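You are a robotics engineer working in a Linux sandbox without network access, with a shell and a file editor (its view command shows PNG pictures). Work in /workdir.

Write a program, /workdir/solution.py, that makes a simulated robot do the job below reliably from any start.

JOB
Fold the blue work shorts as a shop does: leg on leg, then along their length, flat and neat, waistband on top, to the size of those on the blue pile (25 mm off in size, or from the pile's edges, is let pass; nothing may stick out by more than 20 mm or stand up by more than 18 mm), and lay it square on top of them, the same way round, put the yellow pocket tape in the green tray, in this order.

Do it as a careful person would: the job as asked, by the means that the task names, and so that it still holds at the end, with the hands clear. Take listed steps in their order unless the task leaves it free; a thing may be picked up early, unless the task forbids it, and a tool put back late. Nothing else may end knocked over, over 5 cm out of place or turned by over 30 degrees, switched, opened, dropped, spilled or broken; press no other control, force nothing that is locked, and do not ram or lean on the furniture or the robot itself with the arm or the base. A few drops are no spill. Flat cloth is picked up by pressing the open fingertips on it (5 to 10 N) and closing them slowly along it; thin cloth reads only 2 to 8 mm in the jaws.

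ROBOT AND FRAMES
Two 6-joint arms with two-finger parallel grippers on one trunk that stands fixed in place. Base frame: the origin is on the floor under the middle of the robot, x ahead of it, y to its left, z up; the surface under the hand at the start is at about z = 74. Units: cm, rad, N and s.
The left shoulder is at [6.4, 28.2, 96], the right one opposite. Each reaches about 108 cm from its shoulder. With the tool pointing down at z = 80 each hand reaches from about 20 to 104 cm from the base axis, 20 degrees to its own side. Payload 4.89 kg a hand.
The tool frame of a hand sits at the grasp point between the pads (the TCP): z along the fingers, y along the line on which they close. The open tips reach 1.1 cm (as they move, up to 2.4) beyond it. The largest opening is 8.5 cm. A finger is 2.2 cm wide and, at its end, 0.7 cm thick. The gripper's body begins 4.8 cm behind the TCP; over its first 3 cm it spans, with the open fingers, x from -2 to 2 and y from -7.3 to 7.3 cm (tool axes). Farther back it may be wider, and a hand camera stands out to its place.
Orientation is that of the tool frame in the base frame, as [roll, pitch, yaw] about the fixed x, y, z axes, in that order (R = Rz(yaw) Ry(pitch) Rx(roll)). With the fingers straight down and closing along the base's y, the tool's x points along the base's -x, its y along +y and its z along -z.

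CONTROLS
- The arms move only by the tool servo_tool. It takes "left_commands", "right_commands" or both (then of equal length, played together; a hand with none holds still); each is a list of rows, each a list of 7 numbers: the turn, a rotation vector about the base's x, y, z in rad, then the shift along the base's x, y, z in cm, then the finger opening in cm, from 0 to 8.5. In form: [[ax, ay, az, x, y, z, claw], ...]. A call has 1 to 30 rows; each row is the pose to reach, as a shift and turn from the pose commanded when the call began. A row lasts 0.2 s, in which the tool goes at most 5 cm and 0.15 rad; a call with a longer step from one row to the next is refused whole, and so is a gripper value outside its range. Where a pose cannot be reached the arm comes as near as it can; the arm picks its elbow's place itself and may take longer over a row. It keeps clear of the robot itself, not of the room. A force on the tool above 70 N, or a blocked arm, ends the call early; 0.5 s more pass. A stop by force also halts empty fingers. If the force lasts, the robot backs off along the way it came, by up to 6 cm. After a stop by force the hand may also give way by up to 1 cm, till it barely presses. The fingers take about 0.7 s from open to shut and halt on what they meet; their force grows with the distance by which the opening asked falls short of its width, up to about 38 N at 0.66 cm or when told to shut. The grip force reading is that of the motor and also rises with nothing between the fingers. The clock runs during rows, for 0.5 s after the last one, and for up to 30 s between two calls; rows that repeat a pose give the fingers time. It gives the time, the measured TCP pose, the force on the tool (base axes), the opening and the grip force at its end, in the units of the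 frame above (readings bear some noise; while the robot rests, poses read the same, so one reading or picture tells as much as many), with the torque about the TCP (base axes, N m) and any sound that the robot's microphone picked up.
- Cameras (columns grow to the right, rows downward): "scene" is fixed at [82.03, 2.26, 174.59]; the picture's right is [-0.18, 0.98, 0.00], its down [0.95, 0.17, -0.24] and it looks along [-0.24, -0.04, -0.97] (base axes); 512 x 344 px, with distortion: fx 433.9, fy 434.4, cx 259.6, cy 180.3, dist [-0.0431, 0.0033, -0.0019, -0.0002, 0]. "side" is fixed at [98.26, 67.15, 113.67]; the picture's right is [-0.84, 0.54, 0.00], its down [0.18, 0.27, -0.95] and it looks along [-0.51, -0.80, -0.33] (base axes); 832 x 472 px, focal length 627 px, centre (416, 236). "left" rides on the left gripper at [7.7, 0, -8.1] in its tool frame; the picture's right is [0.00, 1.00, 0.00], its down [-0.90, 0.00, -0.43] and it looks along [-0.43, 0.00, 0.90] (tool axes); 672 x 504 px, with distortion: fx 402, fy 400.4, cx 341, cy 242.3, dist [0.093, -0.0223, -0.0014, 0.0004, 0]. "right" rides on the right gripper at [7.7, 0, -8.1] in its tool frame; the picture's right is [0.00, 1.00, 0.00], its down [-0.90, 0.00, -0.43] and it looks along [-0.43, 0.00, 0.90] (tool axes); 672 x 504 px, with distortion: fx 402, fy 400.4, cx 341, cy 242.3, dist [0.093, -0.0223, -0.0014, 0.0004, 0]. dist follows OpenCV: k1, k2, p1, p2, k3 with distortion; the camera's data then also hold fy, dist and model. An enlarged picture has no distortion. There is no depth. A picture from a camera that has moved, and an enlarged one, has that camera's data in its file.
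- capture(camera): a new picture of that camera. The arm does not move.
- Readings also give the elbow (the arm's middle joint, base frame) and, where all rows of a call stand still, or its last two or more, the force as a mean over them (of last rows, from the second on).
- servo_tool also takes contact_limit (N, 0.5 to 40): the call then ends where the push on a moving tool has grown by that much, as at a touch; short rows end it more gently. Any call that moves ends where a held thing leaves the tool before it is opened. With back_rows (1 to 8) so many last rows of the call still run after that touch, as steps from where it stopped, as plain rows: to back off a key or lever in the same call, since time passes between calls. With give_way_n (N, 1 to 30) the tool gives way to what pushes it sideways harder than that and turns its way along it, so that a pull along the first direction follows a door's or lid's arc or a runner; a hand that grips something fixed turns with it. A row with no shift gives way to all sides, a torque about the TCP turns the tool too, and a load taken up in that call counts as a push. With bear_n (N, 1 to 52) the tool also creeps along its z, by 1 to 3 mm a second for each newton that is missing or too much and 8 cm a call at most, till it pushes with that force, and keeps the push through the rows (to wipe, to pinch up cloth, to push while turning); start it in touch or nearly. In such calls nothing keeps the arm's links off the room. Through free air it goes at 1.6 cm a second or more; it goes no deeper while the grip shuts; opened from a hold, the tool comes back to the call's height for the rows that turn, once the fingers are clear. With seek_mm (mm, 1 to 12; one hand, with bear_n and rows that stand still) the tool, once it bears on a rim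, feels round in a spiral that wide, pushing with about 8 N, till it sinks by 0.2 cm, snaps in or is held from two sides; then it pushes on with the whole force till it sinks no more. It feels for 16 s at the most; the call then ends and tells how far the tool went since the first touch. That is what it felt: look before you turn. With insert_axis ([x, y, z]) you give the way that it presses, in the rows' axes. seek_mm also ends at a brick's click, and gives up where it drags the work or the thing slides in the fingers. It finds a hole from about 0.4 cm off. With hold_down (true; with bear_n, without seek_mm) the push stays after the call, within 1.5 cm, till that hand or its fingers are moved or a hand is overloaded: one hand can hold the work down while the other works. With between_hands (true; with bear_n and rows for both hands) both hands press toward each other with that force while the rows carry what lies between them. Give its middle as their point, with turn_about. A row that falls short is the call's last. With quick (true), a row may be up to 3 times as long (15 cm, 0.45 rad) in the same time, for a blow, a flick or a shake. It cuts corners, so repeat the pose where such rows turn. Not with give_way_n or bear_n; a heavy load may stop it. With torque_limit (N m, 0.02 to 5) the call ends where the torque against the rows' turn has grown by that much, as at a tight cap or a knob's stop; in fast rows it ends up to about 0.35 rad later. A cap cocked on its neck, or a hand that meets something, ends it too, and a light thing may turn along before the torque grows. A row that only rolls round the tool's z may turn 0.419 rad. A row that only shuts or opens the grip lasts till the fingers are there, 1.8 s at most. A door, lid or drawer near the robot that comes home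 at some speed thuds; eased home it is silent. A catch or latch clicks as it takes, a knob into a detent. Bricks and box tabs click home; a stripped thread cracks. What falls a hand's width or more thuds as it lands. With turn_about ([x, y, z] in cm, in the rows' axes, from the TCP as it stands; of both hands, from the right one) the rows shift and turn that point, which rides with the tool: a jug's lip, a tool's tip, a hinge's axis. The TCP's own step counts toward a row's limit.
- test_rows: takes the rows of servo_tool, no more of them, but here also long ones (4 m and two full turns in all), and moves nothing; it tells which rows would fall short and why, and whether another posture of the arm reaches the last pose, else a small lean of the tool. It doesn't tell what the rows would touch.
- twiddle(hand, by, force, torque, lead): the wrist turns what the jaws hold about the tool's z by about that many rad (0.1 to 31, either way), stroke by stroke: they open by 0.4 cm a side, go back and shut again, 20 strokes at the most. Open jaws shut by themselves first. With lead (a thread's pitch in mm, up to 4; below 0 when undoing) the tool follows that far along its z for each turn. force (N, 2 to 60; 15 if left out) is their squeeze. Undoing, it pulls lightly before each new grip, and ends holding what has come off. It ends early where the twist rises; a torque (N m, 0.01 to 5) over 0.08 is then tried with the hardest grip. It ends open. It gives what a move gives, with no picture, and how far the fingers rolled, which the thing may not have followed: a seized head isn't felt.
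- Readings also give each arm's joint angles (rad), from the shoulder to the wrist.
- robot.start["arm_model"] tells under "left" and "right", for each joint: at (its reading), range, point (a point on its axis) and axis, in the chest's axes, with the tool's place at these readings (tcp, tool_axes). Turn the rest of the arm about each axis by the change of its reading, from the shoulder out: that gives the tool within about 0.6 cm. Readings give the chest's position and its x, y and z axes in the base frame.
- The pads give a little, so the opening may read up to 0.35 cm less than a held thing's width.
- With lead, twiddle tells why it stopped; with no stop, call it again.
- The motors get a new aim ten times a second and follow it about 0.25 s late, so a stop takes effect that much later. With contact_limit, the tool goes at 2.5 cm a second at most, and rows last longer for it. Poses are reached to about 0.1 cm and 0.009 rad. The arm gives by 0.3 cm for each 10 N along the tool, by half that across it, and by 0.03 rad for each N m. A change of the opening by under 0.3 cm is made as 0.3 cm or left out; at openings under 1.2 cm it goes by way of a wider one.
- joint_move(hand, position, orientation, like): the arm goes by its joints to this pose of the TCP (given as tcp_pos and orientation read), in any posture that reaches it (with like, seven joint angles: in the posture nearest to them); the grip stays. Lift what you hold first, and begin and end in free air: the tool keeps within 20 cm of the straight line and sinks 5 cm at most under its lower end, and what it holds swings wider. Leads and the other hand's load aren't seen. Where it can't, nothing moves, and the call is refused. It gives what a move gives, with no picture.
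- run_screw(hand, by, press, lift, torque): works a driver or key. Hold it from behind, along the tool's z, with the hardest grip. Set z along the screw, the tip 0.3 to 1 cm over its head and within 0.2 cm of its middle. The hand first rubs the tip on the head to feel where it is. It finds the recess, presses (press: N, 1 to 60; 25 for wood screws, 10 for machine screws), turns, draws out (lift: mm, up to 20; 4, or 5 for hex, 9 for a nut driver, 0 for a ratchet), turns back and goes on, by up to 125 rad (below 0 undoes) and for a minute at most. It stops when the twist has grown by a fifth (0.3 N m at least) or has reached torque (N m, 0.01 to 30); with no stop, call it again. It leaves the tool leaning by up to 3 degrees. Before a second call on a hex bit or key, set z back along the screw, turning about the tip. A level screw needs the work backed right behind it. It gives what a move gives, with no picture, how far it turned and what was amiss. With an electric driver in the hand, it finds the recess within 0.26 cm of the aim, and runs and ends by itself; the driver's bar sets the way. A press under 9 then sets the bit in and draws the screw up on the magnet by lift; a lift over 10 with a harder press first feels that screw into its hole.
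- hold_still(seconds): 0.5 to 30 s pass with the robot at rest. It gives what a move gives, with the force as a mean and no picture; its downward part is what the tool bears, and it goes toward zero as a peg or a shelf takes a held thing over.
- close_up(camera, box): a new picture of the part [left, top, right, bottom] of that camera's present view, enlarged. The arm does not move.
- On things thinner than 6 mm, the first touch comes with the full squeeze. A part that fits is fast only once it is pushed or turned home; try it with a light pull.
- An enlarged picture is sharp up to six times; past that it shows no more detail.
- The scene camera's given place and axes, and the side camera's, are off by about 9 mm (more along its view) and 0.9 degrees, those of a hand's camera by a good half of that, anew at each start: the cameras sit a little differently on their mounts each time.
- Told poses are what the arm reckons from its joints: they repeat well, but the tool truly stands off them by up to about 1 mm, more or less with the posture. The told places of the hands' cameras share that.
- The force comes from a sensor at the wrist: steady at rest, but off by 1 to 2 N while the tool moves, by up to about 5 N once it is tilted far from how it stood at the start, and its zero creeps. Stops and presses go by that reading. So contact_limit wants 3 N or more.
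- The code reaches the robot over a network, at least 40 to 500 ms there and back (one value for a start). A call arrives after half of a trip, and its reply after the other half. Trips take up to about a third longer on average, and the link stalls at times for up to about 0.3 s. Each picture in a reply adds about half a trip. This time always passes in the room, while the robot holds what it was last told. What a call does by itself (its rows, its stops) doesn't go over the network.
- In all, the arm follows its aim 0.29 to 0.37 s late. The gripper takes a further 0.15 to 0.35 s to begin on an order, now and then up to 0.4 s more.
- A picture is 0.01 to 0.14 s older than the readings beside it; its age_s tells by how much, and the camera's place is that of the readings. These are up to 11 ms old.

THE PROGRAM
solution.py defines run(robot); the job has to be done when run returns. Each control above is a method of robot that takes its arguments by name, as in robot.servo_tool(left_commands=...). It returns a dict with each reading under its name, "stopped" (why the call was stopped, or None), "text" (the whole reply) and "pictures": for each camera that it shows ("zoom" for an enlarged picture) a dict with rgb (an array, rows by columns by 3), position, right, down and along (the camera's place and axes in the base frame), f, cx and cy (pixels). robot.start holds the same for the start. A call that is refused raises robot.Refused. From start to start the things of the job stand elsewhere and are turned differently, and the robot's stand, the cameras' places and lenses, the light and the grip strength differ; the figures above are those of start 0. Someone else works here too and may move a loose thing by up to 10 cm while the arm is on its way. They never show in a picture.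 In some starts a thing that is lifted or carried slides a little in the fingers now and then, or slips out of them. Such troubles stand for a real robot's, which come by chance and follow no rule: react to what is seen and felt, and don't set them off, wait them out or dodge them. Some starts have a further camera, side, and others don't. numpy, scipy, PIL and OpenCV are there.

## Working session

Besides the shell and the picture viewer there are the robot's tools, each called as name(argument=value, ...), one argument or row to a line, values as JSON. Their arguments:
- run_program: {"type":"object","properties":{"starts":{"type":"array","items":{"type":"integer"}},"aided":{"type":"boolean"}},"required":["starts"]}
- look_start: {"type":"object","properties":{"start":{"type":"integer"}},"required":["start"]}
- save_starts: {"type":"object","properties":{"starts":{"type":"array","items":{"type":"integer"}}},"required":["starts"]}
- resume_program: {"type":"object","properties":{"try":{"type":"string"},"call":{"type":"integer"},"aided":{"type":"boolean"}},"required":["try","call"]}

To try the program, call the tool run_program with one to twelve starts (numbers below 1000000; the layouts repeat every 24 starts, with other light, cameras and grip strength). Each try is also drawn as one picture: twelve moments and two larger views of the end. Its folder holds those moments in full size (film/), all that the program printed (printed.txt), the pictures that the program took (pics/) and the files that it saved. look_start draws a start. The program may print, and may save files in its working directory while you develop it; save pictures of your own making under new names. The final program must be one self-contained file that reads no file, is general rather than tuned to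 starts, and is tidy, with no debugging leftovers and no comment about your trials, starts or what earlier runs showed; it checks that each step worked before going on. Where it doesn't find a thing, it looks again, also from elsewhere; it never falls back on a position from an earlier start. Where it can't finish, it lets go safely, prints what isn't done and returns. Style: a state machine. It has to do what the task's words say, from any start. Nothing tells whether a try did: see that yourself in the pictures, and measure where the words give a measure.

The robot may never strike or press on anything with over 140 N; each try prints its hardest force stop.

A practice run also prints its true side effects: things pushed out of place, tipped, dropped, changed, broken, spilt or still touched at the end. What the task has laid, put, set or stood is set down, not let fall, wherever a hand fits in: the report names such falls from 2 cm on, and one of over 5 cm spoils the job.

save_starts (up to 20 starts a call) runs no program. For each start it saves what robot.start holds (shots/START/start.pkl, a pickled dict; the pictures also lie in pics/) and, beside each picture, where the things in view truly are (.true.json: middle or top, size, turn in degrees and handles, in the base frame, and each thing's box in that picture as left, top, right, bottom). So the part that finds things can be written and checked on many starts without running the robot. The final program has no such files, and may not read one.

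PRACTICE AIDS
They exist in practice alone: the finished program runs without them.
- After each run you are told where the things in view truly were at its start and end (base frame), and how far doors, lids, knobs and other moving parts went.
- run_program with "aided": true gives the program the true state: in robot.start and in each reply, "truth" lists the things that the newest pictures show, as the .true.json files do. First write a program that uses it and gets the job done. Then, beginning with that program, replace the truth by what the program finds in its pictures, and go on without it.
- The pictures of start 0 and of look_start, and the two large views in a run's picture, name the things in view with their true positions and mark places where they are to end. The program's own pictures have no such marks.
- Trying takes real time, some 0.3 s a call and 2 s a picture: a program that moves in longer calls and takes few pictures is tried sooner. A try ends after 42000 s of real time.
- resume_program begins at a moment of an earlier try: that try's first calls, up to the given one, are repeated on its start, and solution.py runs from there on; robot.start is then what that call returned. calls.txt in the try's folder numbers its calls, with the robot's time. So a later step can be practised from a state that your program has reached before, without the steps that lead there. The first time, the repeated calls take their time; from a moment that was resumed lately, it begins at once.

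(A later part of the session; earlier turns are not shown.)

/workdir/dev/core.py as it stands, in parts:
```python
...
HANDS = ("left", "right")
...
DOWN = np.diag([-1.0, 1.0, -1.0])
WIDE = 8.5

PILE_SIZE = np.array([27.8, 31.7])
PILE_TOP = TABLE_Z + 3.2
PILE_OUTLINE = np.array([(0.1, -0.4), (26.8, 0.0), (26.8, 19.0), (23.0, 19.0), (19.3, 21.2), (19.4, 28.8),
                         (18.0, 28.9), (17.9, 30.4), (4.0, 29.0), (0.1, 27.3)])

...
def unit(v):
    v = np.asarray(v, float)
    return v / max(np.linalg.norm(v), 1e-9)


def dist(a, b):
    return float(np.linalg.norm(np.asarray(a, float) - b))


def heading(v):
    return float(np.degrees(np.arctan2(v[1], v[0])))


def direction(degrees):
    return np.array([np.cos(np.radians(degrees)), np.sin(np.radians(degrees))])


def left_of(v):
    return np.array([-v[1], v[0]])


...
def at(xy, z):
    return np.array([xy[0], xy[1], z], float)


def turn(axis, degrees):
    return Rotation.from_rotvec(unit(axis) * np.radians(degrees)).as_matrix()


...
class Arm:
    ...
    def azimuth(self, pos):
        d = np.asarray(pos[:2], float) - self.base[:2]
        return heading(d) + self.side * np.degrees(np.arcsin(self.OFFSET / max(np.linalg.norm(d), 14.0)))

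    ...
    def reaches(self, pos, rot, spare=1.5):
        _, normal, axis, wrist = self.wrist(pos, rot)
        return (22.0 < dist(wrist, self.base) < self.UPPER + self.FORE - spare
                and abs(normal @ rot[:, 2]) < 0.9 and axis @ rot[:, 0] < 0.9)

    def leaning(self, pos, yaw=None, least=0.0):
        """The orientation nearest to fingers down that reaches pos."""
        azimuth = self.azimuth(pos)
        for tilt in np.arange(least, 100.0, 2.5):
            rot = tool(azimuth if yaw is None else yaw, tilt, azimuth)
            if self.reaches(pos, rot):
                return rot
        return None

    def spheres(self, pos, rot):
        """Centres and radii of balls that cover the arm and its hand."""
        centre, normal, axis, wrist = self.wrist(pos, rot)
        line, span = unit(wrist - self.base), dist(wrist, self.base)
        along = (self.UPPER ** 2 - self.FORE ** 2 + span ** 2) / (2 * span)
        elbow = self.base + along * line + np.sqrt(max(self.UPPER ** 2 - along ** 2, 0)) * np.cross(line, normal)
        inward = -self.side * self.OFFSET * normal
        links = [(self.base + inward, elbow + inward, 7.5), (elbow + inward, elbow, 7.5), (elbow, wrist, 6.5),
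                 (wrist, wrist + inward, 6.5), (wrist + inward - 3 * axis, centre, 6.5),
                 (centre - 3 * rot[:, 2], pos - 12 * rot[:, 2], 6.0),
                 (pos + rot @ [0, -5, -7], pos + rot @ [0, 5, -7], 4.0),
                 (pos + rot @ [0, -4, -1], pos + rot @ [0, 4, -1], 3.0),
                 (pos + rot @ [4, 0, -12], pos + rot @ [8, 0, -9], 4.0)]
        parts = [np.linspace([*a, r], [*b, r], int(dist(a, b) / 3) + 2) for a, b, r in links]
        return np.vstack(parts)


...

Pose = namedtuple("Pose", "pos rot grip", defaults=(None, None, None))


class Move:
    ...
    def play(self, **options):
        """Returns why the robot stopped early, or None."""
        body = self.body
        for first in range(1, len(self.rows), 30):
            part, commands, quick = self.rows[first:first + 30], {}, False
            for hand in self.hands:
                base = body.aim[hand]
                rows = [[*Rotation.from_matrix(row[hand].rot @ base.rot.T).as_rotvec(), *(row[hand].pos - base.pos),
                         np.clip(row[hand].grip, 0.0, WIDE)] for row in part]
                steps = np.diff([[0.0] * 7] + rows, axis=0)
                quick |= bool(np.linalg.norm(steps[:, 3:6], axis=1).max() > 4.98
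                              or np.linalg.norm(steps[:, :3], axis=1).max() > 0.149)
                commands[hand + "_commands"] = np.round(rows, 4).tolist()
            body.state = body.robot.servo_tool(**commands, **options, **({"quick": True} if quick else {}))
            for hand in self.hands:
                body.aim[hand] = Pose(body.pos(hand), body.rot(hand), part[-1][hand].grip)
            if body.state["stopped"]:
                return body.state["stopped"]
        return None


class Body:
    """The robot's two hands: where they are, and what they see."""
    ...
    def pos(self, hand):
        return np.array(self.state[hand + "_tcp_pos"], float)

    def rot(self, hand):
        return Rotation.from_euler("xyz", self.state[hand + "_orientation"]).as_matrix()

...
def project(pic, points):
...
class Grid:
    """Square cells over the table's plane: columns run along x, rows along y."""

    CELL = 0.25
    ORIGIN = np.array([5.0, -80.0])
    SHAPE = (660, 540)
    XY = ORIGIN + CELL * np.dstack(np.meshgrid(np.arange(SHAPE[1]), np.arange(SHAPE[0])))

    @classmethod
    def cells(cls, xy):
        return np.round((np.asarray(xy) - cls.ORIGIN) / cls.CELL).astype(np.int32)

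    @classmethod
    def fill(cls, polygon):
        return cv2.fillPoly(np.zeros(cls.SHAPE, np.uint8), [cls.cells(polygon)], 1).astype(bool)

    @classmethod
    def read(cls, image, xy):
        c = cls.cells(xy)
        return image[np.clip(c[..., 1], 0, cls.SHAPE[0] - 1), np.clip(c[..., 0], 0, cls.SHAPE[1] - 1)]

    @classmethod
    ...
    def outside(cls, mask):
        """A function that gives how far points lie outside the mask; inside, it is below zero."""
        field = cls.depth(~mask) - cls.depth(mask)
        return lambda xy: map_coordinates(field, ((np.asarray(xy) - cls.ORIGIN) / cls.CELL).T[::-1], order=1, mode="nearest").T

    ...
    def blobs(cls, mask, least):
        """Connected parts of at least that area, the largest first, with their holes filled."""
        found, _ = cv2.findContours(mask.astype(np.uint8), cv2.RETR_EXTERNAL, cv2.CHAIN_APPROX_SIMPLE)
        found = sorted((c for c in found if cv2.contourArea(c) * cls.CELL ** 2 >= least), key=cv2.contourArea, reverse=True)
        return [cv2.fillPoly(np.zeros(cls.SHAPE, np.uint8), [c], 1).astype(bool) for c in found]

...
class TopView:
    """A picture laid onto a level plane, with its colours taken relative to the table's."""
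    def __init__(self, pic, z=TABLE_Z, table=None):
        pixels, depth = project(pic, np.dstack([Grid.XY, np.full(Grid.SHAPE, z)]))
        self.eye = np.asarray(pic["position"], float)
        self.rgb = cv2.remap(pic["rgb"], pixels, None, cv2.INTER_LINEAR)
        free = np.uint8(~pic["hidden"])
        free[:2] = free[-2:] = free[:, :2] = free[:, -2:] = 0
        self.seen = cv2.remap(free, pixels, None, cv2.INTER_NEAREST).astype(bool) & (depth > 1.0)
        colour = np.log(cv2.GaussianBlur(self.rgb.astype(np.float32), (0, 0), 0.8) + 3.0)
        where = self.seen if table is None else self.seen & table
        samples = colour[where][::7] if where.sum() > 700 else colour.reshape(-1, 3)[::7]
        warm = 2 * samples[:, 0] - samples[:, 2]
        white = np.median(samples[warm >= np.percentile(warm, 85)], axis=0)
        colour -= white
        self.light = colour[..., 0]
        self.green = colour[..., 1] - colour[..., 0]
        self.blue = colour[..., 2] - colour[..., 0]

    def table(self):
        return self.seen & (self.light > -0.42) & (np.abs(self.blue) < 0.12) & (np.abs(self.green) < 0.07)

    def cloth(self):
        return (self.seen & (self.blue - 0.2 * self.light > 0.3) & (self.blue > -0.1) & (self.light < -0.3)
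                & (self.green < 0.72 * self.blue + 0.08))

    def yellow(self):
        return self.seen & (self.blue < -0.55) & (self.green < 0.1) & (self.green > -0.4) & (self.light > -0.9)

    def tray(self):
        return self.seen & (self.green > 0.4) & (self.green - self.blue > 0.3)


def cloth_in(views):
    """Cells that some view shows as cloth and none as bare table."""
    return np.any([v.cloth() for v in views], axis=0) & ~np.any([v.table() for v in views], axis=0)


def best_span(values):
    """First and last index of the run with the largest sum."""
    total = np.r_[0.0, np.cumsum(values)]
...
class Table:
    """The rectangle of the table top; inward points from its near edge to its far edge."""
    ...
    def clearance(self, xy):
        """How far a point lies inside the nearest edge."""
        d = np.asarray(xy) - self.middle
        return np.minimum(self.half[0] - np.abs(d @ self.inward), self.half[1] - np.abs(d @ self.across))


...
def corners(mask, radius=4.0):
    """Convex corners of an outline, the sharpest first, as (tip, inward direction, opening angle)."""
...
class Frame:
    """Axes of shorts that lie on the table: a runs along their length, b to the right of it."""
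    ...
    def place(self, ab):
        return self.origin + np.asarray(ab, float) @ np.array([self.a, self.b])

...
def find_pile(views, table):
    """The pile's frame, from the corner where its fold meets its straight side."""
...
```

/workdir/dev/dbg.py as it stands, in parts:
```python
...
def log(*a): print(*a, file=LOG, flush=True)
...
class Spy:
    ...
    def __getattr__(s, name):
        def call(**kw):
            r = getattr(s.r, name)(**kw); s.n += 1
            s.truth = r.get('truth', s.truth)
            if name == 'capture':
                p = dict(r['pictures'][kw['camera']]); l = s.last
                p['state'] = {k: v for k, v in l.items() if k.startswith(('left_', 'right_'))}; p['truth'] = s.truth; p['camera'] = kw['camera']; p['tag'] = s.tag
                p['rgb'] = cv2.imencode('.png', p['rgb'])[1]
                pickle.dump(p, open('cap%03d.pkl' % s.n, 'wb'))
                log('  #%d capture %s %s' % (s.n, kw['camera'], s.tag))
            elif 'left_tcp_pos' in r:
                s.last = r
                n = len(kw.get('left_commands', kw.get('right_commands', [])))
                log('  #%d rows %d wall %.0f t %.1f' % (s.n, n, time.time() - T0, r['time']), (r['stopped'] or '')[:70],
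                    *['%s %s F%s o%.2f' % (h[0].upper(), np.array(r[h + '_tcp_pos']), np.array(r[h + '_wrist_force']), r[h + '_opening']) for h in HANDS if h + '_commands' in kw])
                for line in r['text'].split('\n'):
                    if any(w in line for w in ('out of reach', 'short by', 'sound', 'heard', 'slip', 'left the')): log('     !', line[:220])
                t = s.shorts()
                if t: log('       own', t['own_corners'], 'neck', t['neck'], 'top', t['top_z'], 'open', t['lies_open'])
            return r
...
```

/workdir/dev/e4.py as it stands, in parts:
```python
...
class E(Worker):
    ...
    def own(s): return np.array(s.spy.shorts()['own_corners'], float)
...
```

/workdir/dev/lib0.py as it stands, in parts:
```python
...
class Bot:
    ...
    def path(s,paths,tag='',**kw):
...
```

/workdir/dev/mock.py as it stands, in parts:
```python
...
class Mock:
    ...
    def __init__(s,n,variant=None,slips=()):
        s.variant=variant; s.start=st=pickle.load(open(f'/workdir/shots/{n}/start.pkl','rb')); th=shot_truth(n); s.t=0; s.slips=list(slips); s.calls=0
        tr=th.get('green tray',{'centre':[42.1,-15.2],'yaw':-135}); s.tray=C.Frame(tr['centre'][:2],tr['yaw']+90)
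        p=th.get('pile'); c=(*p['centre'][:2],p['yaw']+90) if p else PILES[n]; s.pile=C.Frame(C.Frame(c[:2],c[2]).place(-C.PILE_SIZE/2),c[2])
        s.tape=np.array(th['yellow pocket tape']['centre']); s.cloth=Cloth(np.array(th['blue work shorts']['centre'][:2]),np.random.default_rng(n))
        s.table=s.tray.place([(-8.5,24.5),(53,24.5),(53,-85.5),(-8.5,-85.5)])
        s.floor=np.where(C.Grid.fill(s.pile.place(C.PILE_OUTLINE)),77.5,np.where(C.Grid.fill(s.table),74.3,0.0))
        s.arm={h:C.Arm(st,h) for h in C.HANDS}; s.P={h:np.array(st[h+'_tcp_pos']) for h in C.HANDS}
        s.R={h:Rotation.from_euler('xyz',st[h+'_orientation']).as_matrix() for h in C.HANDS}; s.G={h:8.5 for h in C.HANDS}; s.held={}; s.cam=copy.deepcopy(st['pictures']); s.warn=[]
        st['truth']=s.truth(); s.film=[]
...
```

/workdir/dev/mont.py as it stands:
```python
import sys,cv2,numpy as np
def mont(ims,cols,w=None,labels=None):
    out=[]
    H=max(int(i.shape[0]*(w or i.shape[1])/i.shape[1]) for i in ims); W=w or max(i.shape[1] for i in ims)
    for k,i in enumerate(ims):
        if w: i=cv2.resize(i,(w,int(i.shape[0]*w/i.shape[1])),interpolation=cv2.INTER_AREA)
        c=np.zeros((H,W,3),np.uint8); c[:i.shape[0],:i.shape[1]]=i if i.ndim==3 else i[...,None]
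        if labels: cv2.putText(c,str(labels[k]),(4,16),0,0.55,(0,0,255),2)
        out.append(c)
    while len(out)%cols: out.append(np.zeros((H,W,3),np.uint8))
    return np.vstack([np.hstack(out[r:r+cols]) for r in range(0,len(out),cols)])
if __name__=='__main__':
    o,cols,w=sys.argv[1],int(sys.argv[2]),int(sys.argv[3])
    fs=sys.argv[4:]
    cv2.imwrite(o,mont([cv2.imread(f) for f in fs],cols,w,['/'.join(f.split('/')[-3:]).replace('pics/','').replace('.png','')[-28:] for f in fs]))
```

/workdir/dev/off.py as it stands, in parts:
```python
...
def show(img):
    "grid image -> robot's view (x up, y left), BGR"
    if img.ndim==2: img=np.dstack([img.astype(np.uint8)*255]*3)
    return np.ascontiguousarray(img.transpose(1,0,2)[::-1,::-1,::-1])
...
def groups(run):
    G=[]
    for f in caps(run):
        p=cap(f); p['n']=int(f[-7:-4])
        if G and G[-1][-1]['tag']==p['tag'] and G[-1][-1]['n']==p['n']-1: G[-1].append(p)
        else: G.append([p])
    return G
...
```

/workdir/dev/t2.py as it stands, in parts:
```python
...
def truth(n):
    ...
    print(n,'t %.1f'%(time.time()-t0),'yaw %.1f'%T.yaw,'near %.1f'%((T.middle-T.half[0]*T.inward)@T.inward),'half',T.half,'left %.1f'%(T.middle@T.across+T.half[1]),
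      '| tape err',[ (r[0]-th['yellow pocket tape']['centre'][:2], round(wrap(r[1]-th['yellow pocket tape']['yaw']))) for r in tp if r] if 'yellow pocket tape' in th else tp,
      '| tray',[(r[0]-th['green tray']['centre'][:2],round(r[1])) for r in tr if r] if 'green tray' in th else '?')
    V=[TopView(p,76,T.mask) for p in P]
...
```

View /workdir/dev/m1.png

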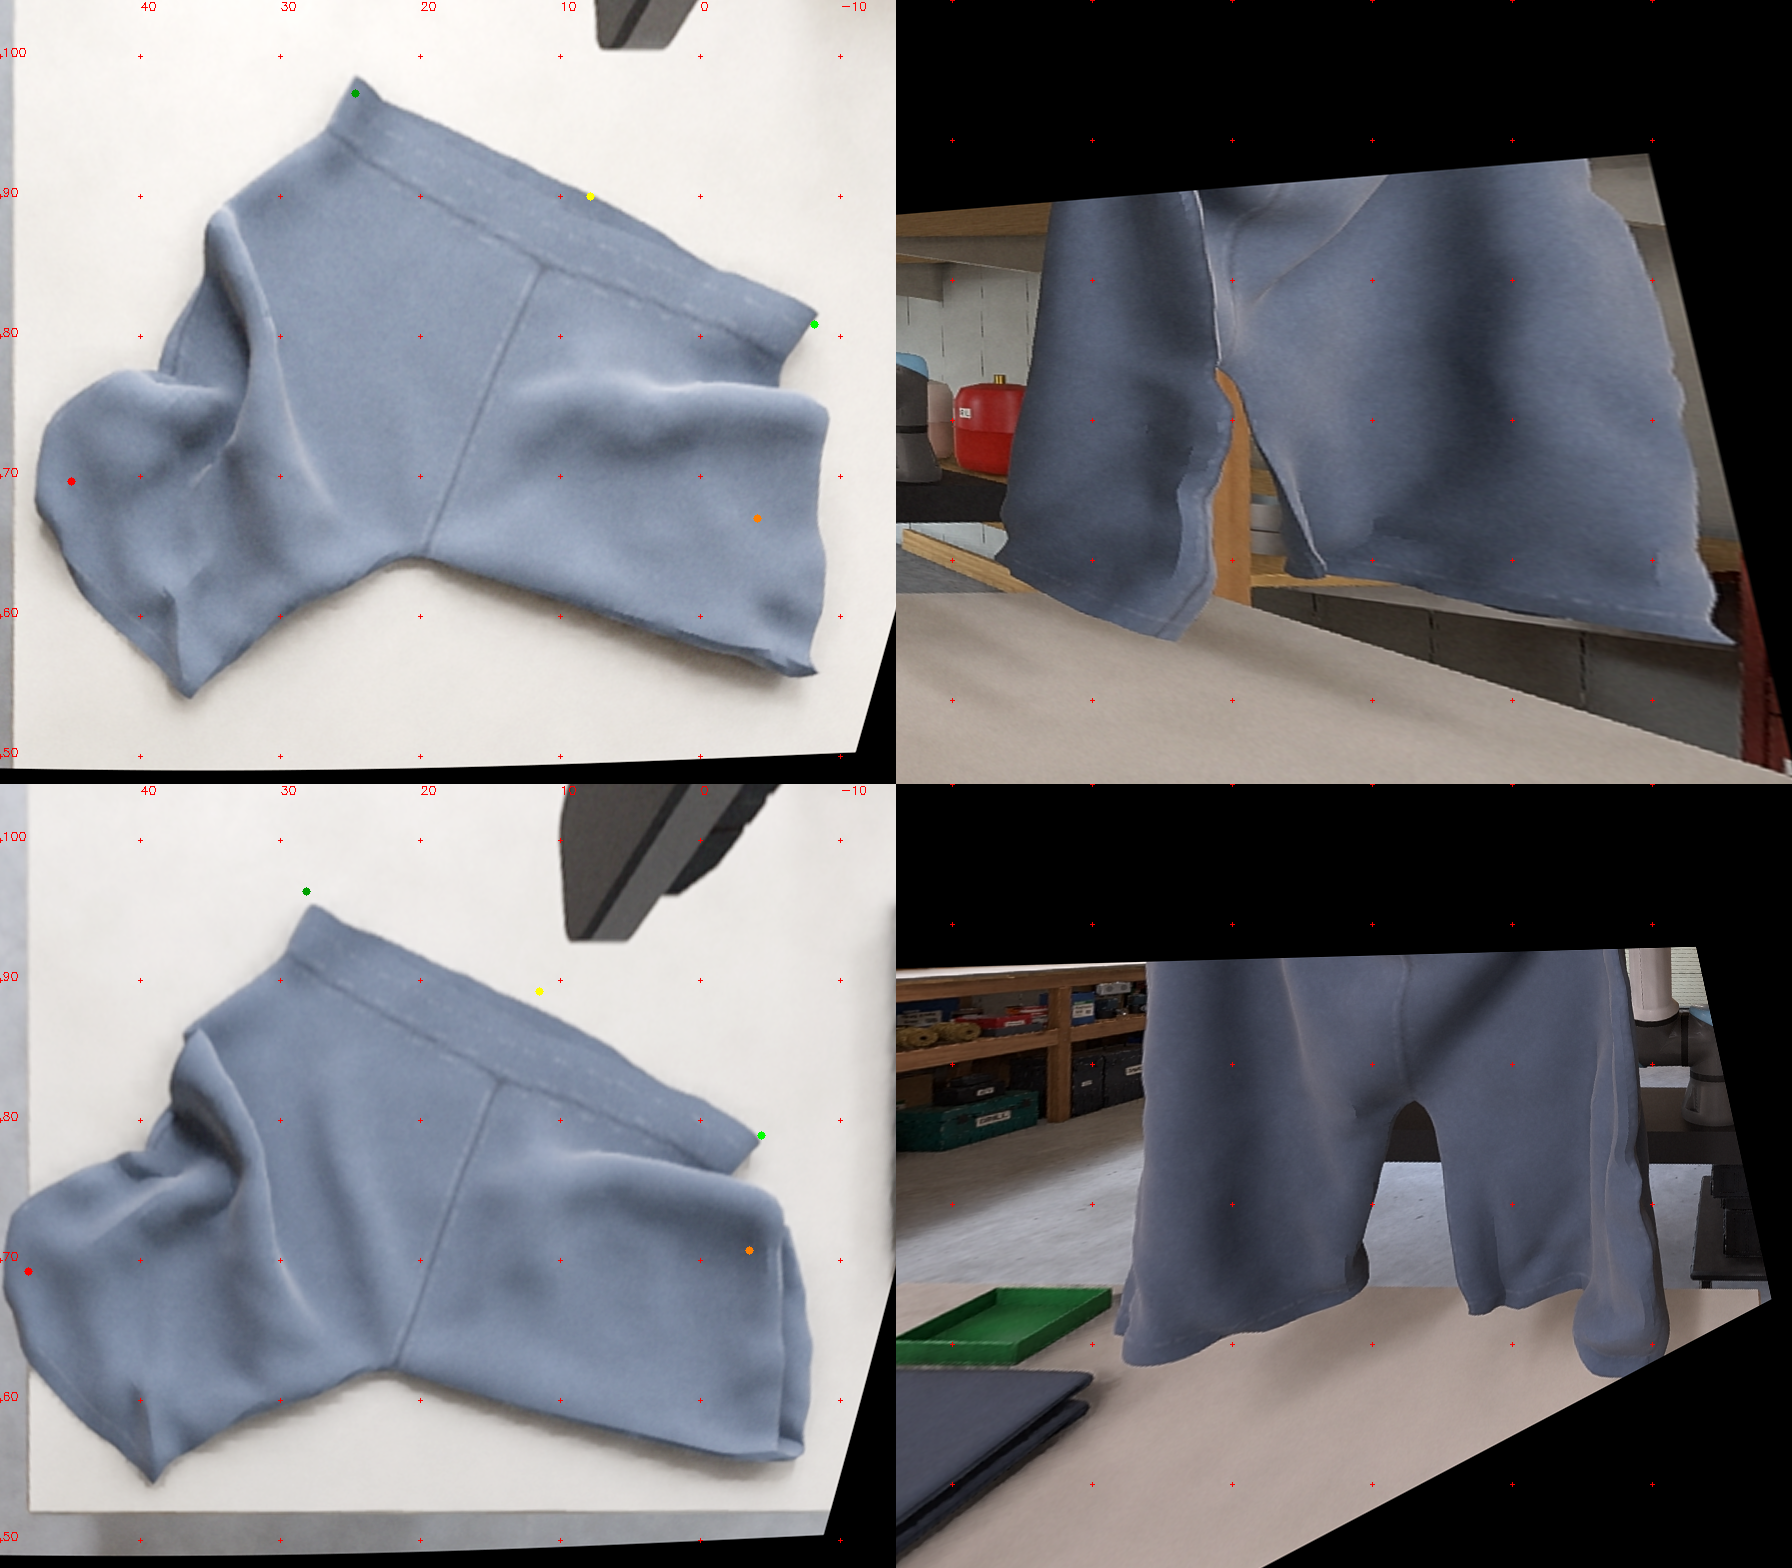

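```bash
cd /workdir/dev && cat > v2.py <<'EOF'
from off import *
def hess(p,z=74.8,s=1.2):
    pix,d=project(p,np.dstack([Grid.XY,np.full(Grid.SHAPE,z)]))
    g=np.log(cv2.GaussianBlur(p['rgb'].astype(np.float32).sum(2),(0,0),0.7)+10)
    g=cv2.remap(g,pix,None,cv2.INTER_LINEAR)
    g=cv2.GaussianBlur(g,(0,0),s)-cv2.GaussianBlur(g,(0,0),2.2*s)*0
    xx=cv2.Sobel(g,-1,2,0,ksize=1); yy=cv2.Sobel(g,-1,0,2,ksize=1); xy=cv2.Sobel(g,-1,1,1,ksize=3)/4
    return xx,yy,xy,g
ims=[]
for run in ('007_start3','007_start15','007_start13','007_start19'):
    for g in groups(run):
        if g[0]['tag']=='lay2':
            for p in g[:2]:
                xx,yy,xy,_=hess(p,s=0.8); l=(xx+yy)/2+np.sqrt(((xx-yy)/2)**2+xy**2)
                im=np.clip(l*5000,0,255).astype(np.uint8)
                (c0,r0),(c1,r1)=Grid.cells((50,-15)),Grid.cells((102,52))
                ims.append(cv2.resize(show(np.dstack([im]*3)[r0:r1,c0:c1]),None,fx=1.75,fy=1.75))
            break
cv2.imwrite('m1.png',mont(ims,4))
EOF
python3 v2.py; python3 - <<'EOF'
import sys; sys.path.insert(0,'/workdir/dev')
from t2 import *
for n in range(24):
    try:
        t=truth(n); s=t['blue work shorts']; print(n,s['centre'],'yaw %.0f'%heading(np.subtract(s['neck'],s['centre'])),'tray',t.get('green tray',{}).get('centre'),t.get('green tray',{}).get('yaw'),'pile',t.get('pile',{}).get('centre'),t.get('pile',{}).get('yaw'),'tape',t['yellow pocket tape']['centre'], s['top_z'],s['lies_open'])
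    except Exception as e: print(n,e)
EOF
```

```text
0 [87.1, 3.3, 76.6] yaw 75 tray [60.5, -36.0, 75.2] -90.0 pile None None tape [68.9, 24.9, 75.4] 82.0 0.21
1 [76.9, -0.4, 76.6] yaw 62 tray [60.5, -41.0, 75.2] -90.0 pile None None tape [72.4, 29.3, 75.4] 82.0 0.21
2 [91.5, 17.5, 76.6] yaw 65 tray [70.5, -26.0, 75.2] -90.0 pile None None tape [86.3, 52.1, 75.4] 82.0 0.21
3 [76.5, -0.6, 76.6] yaw 52 tray [55.5, -36.0, 75.2] -90.0 pile [85.7, -34.5, 76.4] -90.0 tape [70.3, 31.2, 75.4] 82.0 0.21
4 [77.9, 15.9, 76.6] yaw 71 tray [60.5, -26.0, 75.2] -90.0 pile None None tape [68.1, 47.7, 75.4] 82.0 0.21
5 [88.6, 5.3, 76.6] yaw 63 tray [65.5, -36.0, 75.2] -90.0 pile [90.5, -31.7, 76.4] -84.0 tape [63.4, 28.0, 75.4] 82.0 0.21
6 [46.7, 5.7, 76.6] yaw 71 tray [30.5, -31.0, 75.2] -90.0 pile [58.4, -33.8, 76.4] -78.0 tape [48.3, 32.2, 75.4] 82.0 0.21
7 [84.2, 0.5, 76.6] yaw 31 tray None None pile [59.6, -32.2, 76.4] -124.0 tape [89.7, 21.2, 75.4] 82.0 0.21
8 [84.7, -3.9, 76.6] yaw 10 tray [42.1, -15.2, 75.2] -135.0 pile [60.2, -34.6, 76.4] -127.0 tape [91.8, 33.6, 75.4] 82.0 0.21
9 [77.6, -0.5, 76.6] yaw 63 tray [65.5, -36.0, 75.2] -90.0 pile [87.7, -30.8, 76.4] -79.0 tape [63.3, 34.0, 75.4] 82.0 0.21
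10 [81.2, -0.4, 76.6] yaw 61 tray [60.5, -41.0, 75.2] -90.0 pile [84.1, -39.5, 76.4] -98.0 tape [58.5, 14.7, 75.4] 82.0 0.21
11 [58.1, 1.4, 76.6] yaw 50 tray [40.5, -41.0, 75.2] -90.0 pile [65.3, -42.7, 76.4] -85.0 tape [53.1, 22.7, 75.4] 82.0 0.21
12 [78.3, 5.8, 76.6] yaw 66 tray [55.5, -36.0, 75.2] -90.0 pile [82.1, -37.1, 76.4] -108.0 tape [63.5, 36.3, 75.4] 82.0 0.21
13 [81.3, 4.2, 76.6] yaw 78 tray [55.5, -36.0, 75.2] -90.0 pile [84.9, -35.3, 76.4] -98.0 tape [54.1, 13.7, 75.4] 82.0 0.21
14 [90.3, 14.0, 76.6] yaw 84 tray [65.5, -26.0, 75.2] -90.0 pile None None tape [62.9, 45.3, 75.4] 82.0 0.21
15 [74.2, 2.3, 76.6] yaw 58 tray [60.5, -36.0, 75.2] -90.0 pile [82.1, -30.8, 76.4] -89.0 tape [61.9, 26.0, 75.4] 82.0 0.21
16 [74.3, 0.9, 76.6] yaw 51 tray [60.5, -41.0, 75.2] -90.0 pile None None tape [67.5, 37.8, 75.4] 82.0 0.21
17 [79.1, 6.2, 76.6] yaw 66 tray [55.5, -31.0, 75.2] -90.0 pile [76.9, -26.6, 76.4] -79.0 tape [65.0, 30.6, 75.4] 82.0 0.21
18 [75.4, 16.9, 76.6] yaw 53 tray [60.5, -26.0, 75.2] -90.0 pile None None tape [76.2, 41.4, 75.4] 82.0 0.21
19 [75.6, 7.8, 76.6] yaw 59 tray [55.5, -36.0, 75.2] -90.0 pile [85.0, -36.7, 76.4] -106.0 tape [70.5, 32.5, 75.4] 82.0 0.21
20 [86.5, 16.5, 76.6] yaw 65 tray [65.5, -26.0, 75.2] -90.0 pile None None tape [75.9, 34.9, 75.4] 82.0 0.21
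21 [60.2, 0.4, 76.6] yaw 40 tray [40.5, -41.0, 75.2] -90.0 pile [69.5, -34.7, 76.4] -89.0 tape [41.1, 24.2, 75.4] 82.0 0.21
22 [84.6, 5.6, 76.6] yaw 57 tray [60.5, -31.0, 75.2] -90.0 pile [84.5, -25.3, 76.4] -84.0 tape [61.1, 31.7, 75.4] 82.0 0.21
23 [89.9, -2.8, 76.6] yaw 44 tray [65.5, -41.0, 75.2] -90.0 pile [91.0, -40.9, 76.4] -66.0 tape [77.0, 24.3, 75.4] 82.0 0.21
```

View /workdir/dev/m1.png

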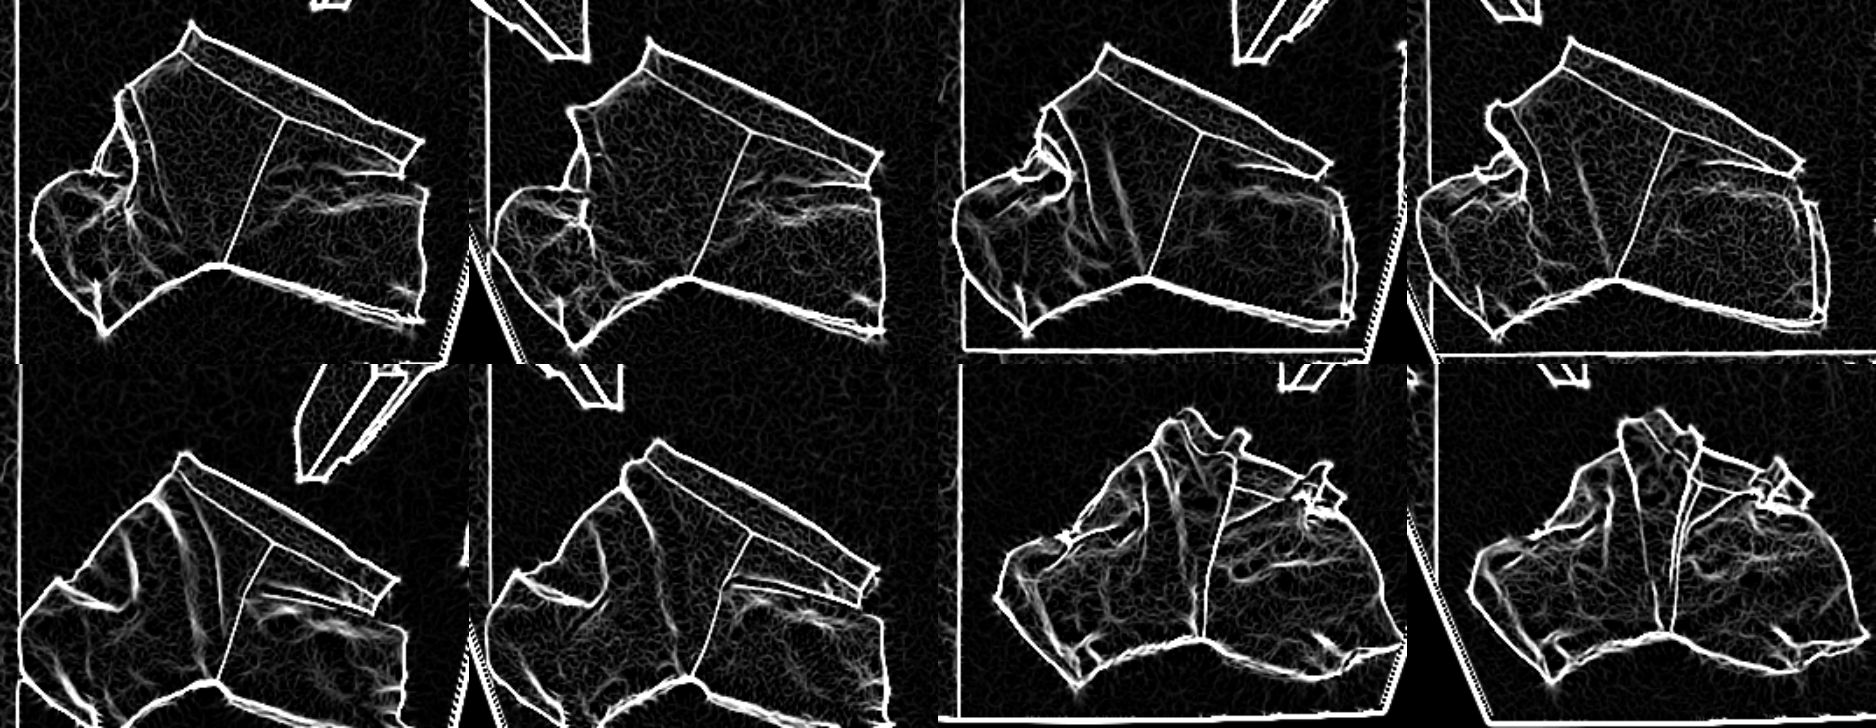

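```bash
cd /workdir/dev && cp core.py core_e4.py && cp skills.py skills_e4.py && python3 - <<'EOF'
s=open('core.py').read()
s=s.replace('''WIDE = 8.5

''','''WIDE = 8.5
FINGERTIP = 2.4

WAIST, BAND, RISE, HIP, LENGTH = 37.6, 4.0, 28.7, 27.3, 46.5
HALF_SHORTS = np.array([(0.0, 0.0), (0.0, WAIST / 2), (-27.0, HIP), (-LENGTH, 29.7), (-LENGTH, 5.5), (-RISE, 0.0)])
''')
old=s[s.index('    def leaning(self'):s.index('    def spheres(self')]
s=s.replace(old,'''    def leaning(self, tip, rot):
        """The pose with the shut fingertips at tip, swung outward from rot as little as the reach asks."""
        axis = at(-left_of(direction(self.azimuth(tip))), 0.0)
        for tilt in np.arange(0.0, 100.0, 2.5):
            leaned = turn(axis, tilt) @ rot
            if leaned[2, 2] < 0.2 and self.reaches(tip - FINGERTIP * leaned[:, 2], leaned):
                return Pose(tip - FINGERTIP * leaned[:, 2], leaned)
        return None

''')
s=s.replace('''Pose = namedtuple("Pose", "pos rot grip", defaults=(None, None, None))
''','''class Pose(namedtuple("Pose", "pos rot grip", defaults=(None, None, None))):

    @property
    def tip(self):
        return self.pos + FINGERTIP * self.rot[:, 2]
''')
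s=s.replace('''            if body.state["stopped"]:
                return body.state["stopped"]
        return None
''','''            if body.state["stopped"]:
                return body.state["stopped"]
            if any(dist(body.pos(h), part[-1][h].pos) > 2.5 or dist(body.rot(h), part[-1][h].rot) > 0.12 for h in self.hands):
                return "an arm fell short"
        return None
''')
s=s.replace('''        self.blue = colour[..., 2] - colour[..., 0]

''','''        self.blue = colour[..., 2] - colour[..., 0]
        grey = np.log(cv2.GaussianBlur(pic["rgb"].astype(np.float32).sum(2), (0, 0), 0.7) + 10.0)
        self.grey = cv2.GaussianBlur(cv2.remap(grey, pixels, None, cv2.INTER_LINEAR), (0, 0), 0.8)

    def trace(self, start, end, stray):
        """Follows the dark line that runs about from start to end; gives its points and how plain each is."""
        across = left_of(unit(end - start))
        strip = (np.linspace(start, end, int(dist(start, end) / 0.5) + 1)[:, None]
                 + np.arange(-stray - 0.25, stray + 0.26, 0.25)[:, None] * across)
        gain = np.clip((np.diff(Grid.sample(self.grey, strip), 2, axis=1) - 0.012) / 0.02, 0.0, 1.5)
        gain *= Grid.read(self.seen, strip[:, 1:-1])
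        total, steps = gain[0], []
        for row in gain[1:]:
            ways = np.array([np.r_[-np.inf, total[:-1]] - 0.3, total, np.r_[total[1:], -np.inf] - 0.3])
            total = ways.max(0) + row
            steps.append(ways.argmax(0) - 1)
        path = [int(total.argmax())]
        for step in steps[::-1]:
            path.insert(0, path[0] + step[path[0]])
        index = np.arange(len(gain))
        return strip[index, np.add(path, 1)], np.minimum(gain[index, path], 1.0)

''')
s=s.replace('''    @classmethod
    def morph(cls''','''    @classmethod
    def sample(cls, image, xy):
        return map_coordinates(image, ((np.asarray(xy) - cls.ORIGIN) / cls.CELL).T[::-1], order=1, mode="nearest").T

    @classmethod
    def morph(cls''')
s=s.replace('''lambda xy: map_coordinates(field, ((np.asarray(xy) - cls.ORIGIN) / cls.CELL).T[::-1], order=1, mode="nearest").T''','''lambda xy: cls.sample(field, xy)''')
s+='''

def edge_along(mask, start, way, most):
    """How far one goes from start before leaving the mask."""
    steps = np.arange(0.0, most, 0.1)
    inside = Grid.read(mask, start + steps[:, None] * way)
    return most if inside.all() else float(steps[np.argmin(inside)])


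def find_waist(views, mask):
    """The two corners of a waistband that lies stretched out, and the frame at its middle."""
    outside, found = Grid.outside(mask), corners(mask, 2.5)
    best = (0.0, None)
    for left in found:
        for right in found:
            width = dist(left[0], right[0])
            if not WAIST - 8.0 < width < WAIST + 3.0:
                continue
            frame = Frame((left[0] + right[0]) / 2, heading(left[0] - right[0]) - 90.0)
            across = np.linspace(-0.42, 0.42, 15) * width
            if (outside(frame.place([(-3.5, b) for b in across])).max() > 0.0
                    or outside(frame.place([(3.5, b) for b in across])).min() < 0.0):
                continue
            band = max(v.trace(*frame.place([(-4.5, across[0]), (-4.5, across[-1])]), 2.25)[1].mean() for v in views)
            seam = max(v.trace(*frame.place([(-6.5, 0.0), (-22.0, 0.0)]), 4.0)[1].mean() for v in views)
            score = band + 0.5 * seam - 0.02 * abs(width - WAIST)
            if band > 0.6 and score > best[0]:
                best = (score, (left, right, frame), band, seam)
    return best


def find_seat(view, mask, guess):
    """The frame at the middle of the waist's edge, along the centre seam, and the distance to the crotch."""
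    points, plain = view.trace(*guess.place([(-7.0, 0.0), (-RISE + 2.0, 0.0)]), 5.0)
    if plain.mean() < 0.6:
        return None
    local = guess.local(points)
    slope, offset = np.polyfit(local[:, 0], local[:, 1], 1, w=plain)
    frame = Frame(guess.place((0.0, offset)), guess.yaw - np.degrees(np.arctan(slope)))
    middle = frame.place((-14.0, 0.0))
    ahead, behind = edge_along(mask, middle, frame.a, 20.0), edge_along(mask, middle, -frame.a, 22.0)
    return Frame(middle + ahead * frame.a, frame.yaw), ahead + behind, plain.mean()
'''
open('core.py','w').write(s)
EOF
cat > v3.py <<'EOF'
from off import *
import time
for run in ('007_start3','007_start15','007_start13','007_start19','007_start16','007_start12'):
    G=groups(run); T=Table([TopView(p) for g in G[:2] for p in g]); pile=find_pile([TopView(p,76.6,T.mask) for g in G[:2] for p in g],T)
    pm=Grid.morph(Grid.fill(pile.place(PILE_OUTLINE)),cv2.MORPH_DILATE,2.0)
    for g in G[3:]:
        ps=[p for p in g if p['camera'] in HANDS]
        if not ps or g[0]['tag'] in ('hang','topile','legs','fold'): continue
        V=[TopView(p,74.7,T.mask) for p in ps]
        c=cloth_in(V)&(T.clearance(Grid.XY)>-0.5)&~pm
        parts=Grid.blobs(Grid.morph(Grid.morph(c,cv2.MORPH_CLOSE,0.5),cv2.MORPH_OPEN,0.5),100.)
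        if not parts: continue
        t0=time.time(); r=find_waist(V,parts[0]); own=[t for t in ps[-1]['truth'] if 'own_corners' in t]
        print(run,g[0]['tag'],'%.2fs'%(time.time()-t0),'%.2f'%r[0],r[2:],(r[1][0][0],r[1][1][0]) if r[1] else None, own[0]['own_corners'][2:] if own and r[1] else '')
        if r[1]:
            for v in V:
                q=find_seat(v,parts[0],r[1][2]); print('    seat',q and (q[0].origin,round(q[0].yaw,1),round(q[1],1),round(q[2],2)),own[0]['neck'])
EOF
python3 v3.py
```

```text
007_start3 heap 0.02s 0.00 () None 
007_start3 tail 0.02s 0.00 () None 
007_start3 lay2 0.03s 1.47 (np.float32(0.9829084), np.float32(1.0)) (array([96., 26.]), array([79.8, -7. ])) [[80.8, -8.2, 75.2], [97.3, 24.6, 75.5]]
    seat (array([89. ,  9.7]), np.float64(-22.7), 28.1, np.float32(0.99)) [90.0, 7.8, 74.5]
    seat (array([88.7,  9.5]), np.float64(-21.8), 27.8, np.float32(1.0)) [90.0, 7.8, 74.5]
007_start3 lay3 0.02s 0.00 () None 
007_start3 double 0.02s 0.77 (np.float32(0.62089545), np.float32(0.49462253)) (array([79.8, -3.5]), array([47.5,  2.8])) [[58.6, -2.3, 77.1], [54.7, 2.1, 79.3]]
    seat None [56.3, 16.0, 75.2]
    seat (array([69.8, -2.4]), np.float64(-89.3), 36.8, np.float32(0.64)) [56.3, 16.0, 75.2]
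007_start3 trial 0.02s 0.00 () None 
007_start15 heap 0.02s 0.00 () None 
007_start15 tail 0.02s 0.00 () None 
007_start15 lay2 0.02s 1.47 (np.float32(0.9957508), np.float32(1.0)) (array([95.2, 28. ]), array([78.8, -4.2])) [[78.9, -4.4, 74.6], [96.3, 28.1, 75.1]]
    seat (array([88.7, 12.4]), np.float64(-19.6), 28.5, np.float32(1.0)) [89.2, 11.5, 74.3]
    seat (array([88.7, 12.1]), np.float64(-20.3), 28.6, np.float32(1.0)) [89.2, 11.5, 74.3]
007_start15 lay3 0.02s 0.00 () None 
007_start15 double 0.02s 0.00 () None 
007_start15 trial 0.02s 0.00 () None 
007_start13 heap 0.02s 0.00 () None 
007_start13 tail 0.02s 0.00 () None 
007_start13 lay2 0.03s 1.45 (np.float32(1.0), np.float32(0.9663601)) (array([89.2, 26. ]), array([71., -5.])) [[71.8, -6.9, 75.6], [90.6, 24.7, 74.7]]
    seat (array([82.2, 11.5]), np.float64(-20.7), 27.6, np.float32(0.97)) [82.5, 8.6, 74.4]
    seat (array([81.8, 10.9]), np.float64(-20.6), 27.5, np.float32(0.92)) [82.5, 8.6, 74.4]
007_start13 lay3x 0.03s 0.00 () None 
007_start19 heap 0.02s 0.00 () None 
007_start19 tail 0.02s 0.00 () None 
007_start19 lay2 0.02s 0.00 () None 
007_start19 lay3 0.02s 0.00 () None 
007_start19 double 0.03s 0.00 () None 
007_start19 trial 0.02s 0.00 () None 
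007_start16 heap 0.02s 0.00 () None 
007_start16 tail 0.02s 0.00 () None 
007_start16 lay2 0.02s 0.00 () None 
007_start16 tail 0.02s 0.00 () None 
007_start16 lay2 0.02s 0.00 () None 
007_start16 stretchW 0.02s 0.00 () None 
007_start16 stretchW 0.02s 1.04 (np.float32(0.7889741), np.float32(0.5328017)) (array([51.5, 20. ]), array([90. , 22.2])) [[56.6, 16.5, 78.5], [58.4, -2.0, 77.6]]
    seat None [58.4, 4.6, 76.0]
    seat None [58.4, 4.6, 76.0]
007_start12 heap 0.02s 0.00 () None 
007_start12 tail 0.02s 0.00 () None 
007_start12 stretch2 0.02s 0.00 () None 
```

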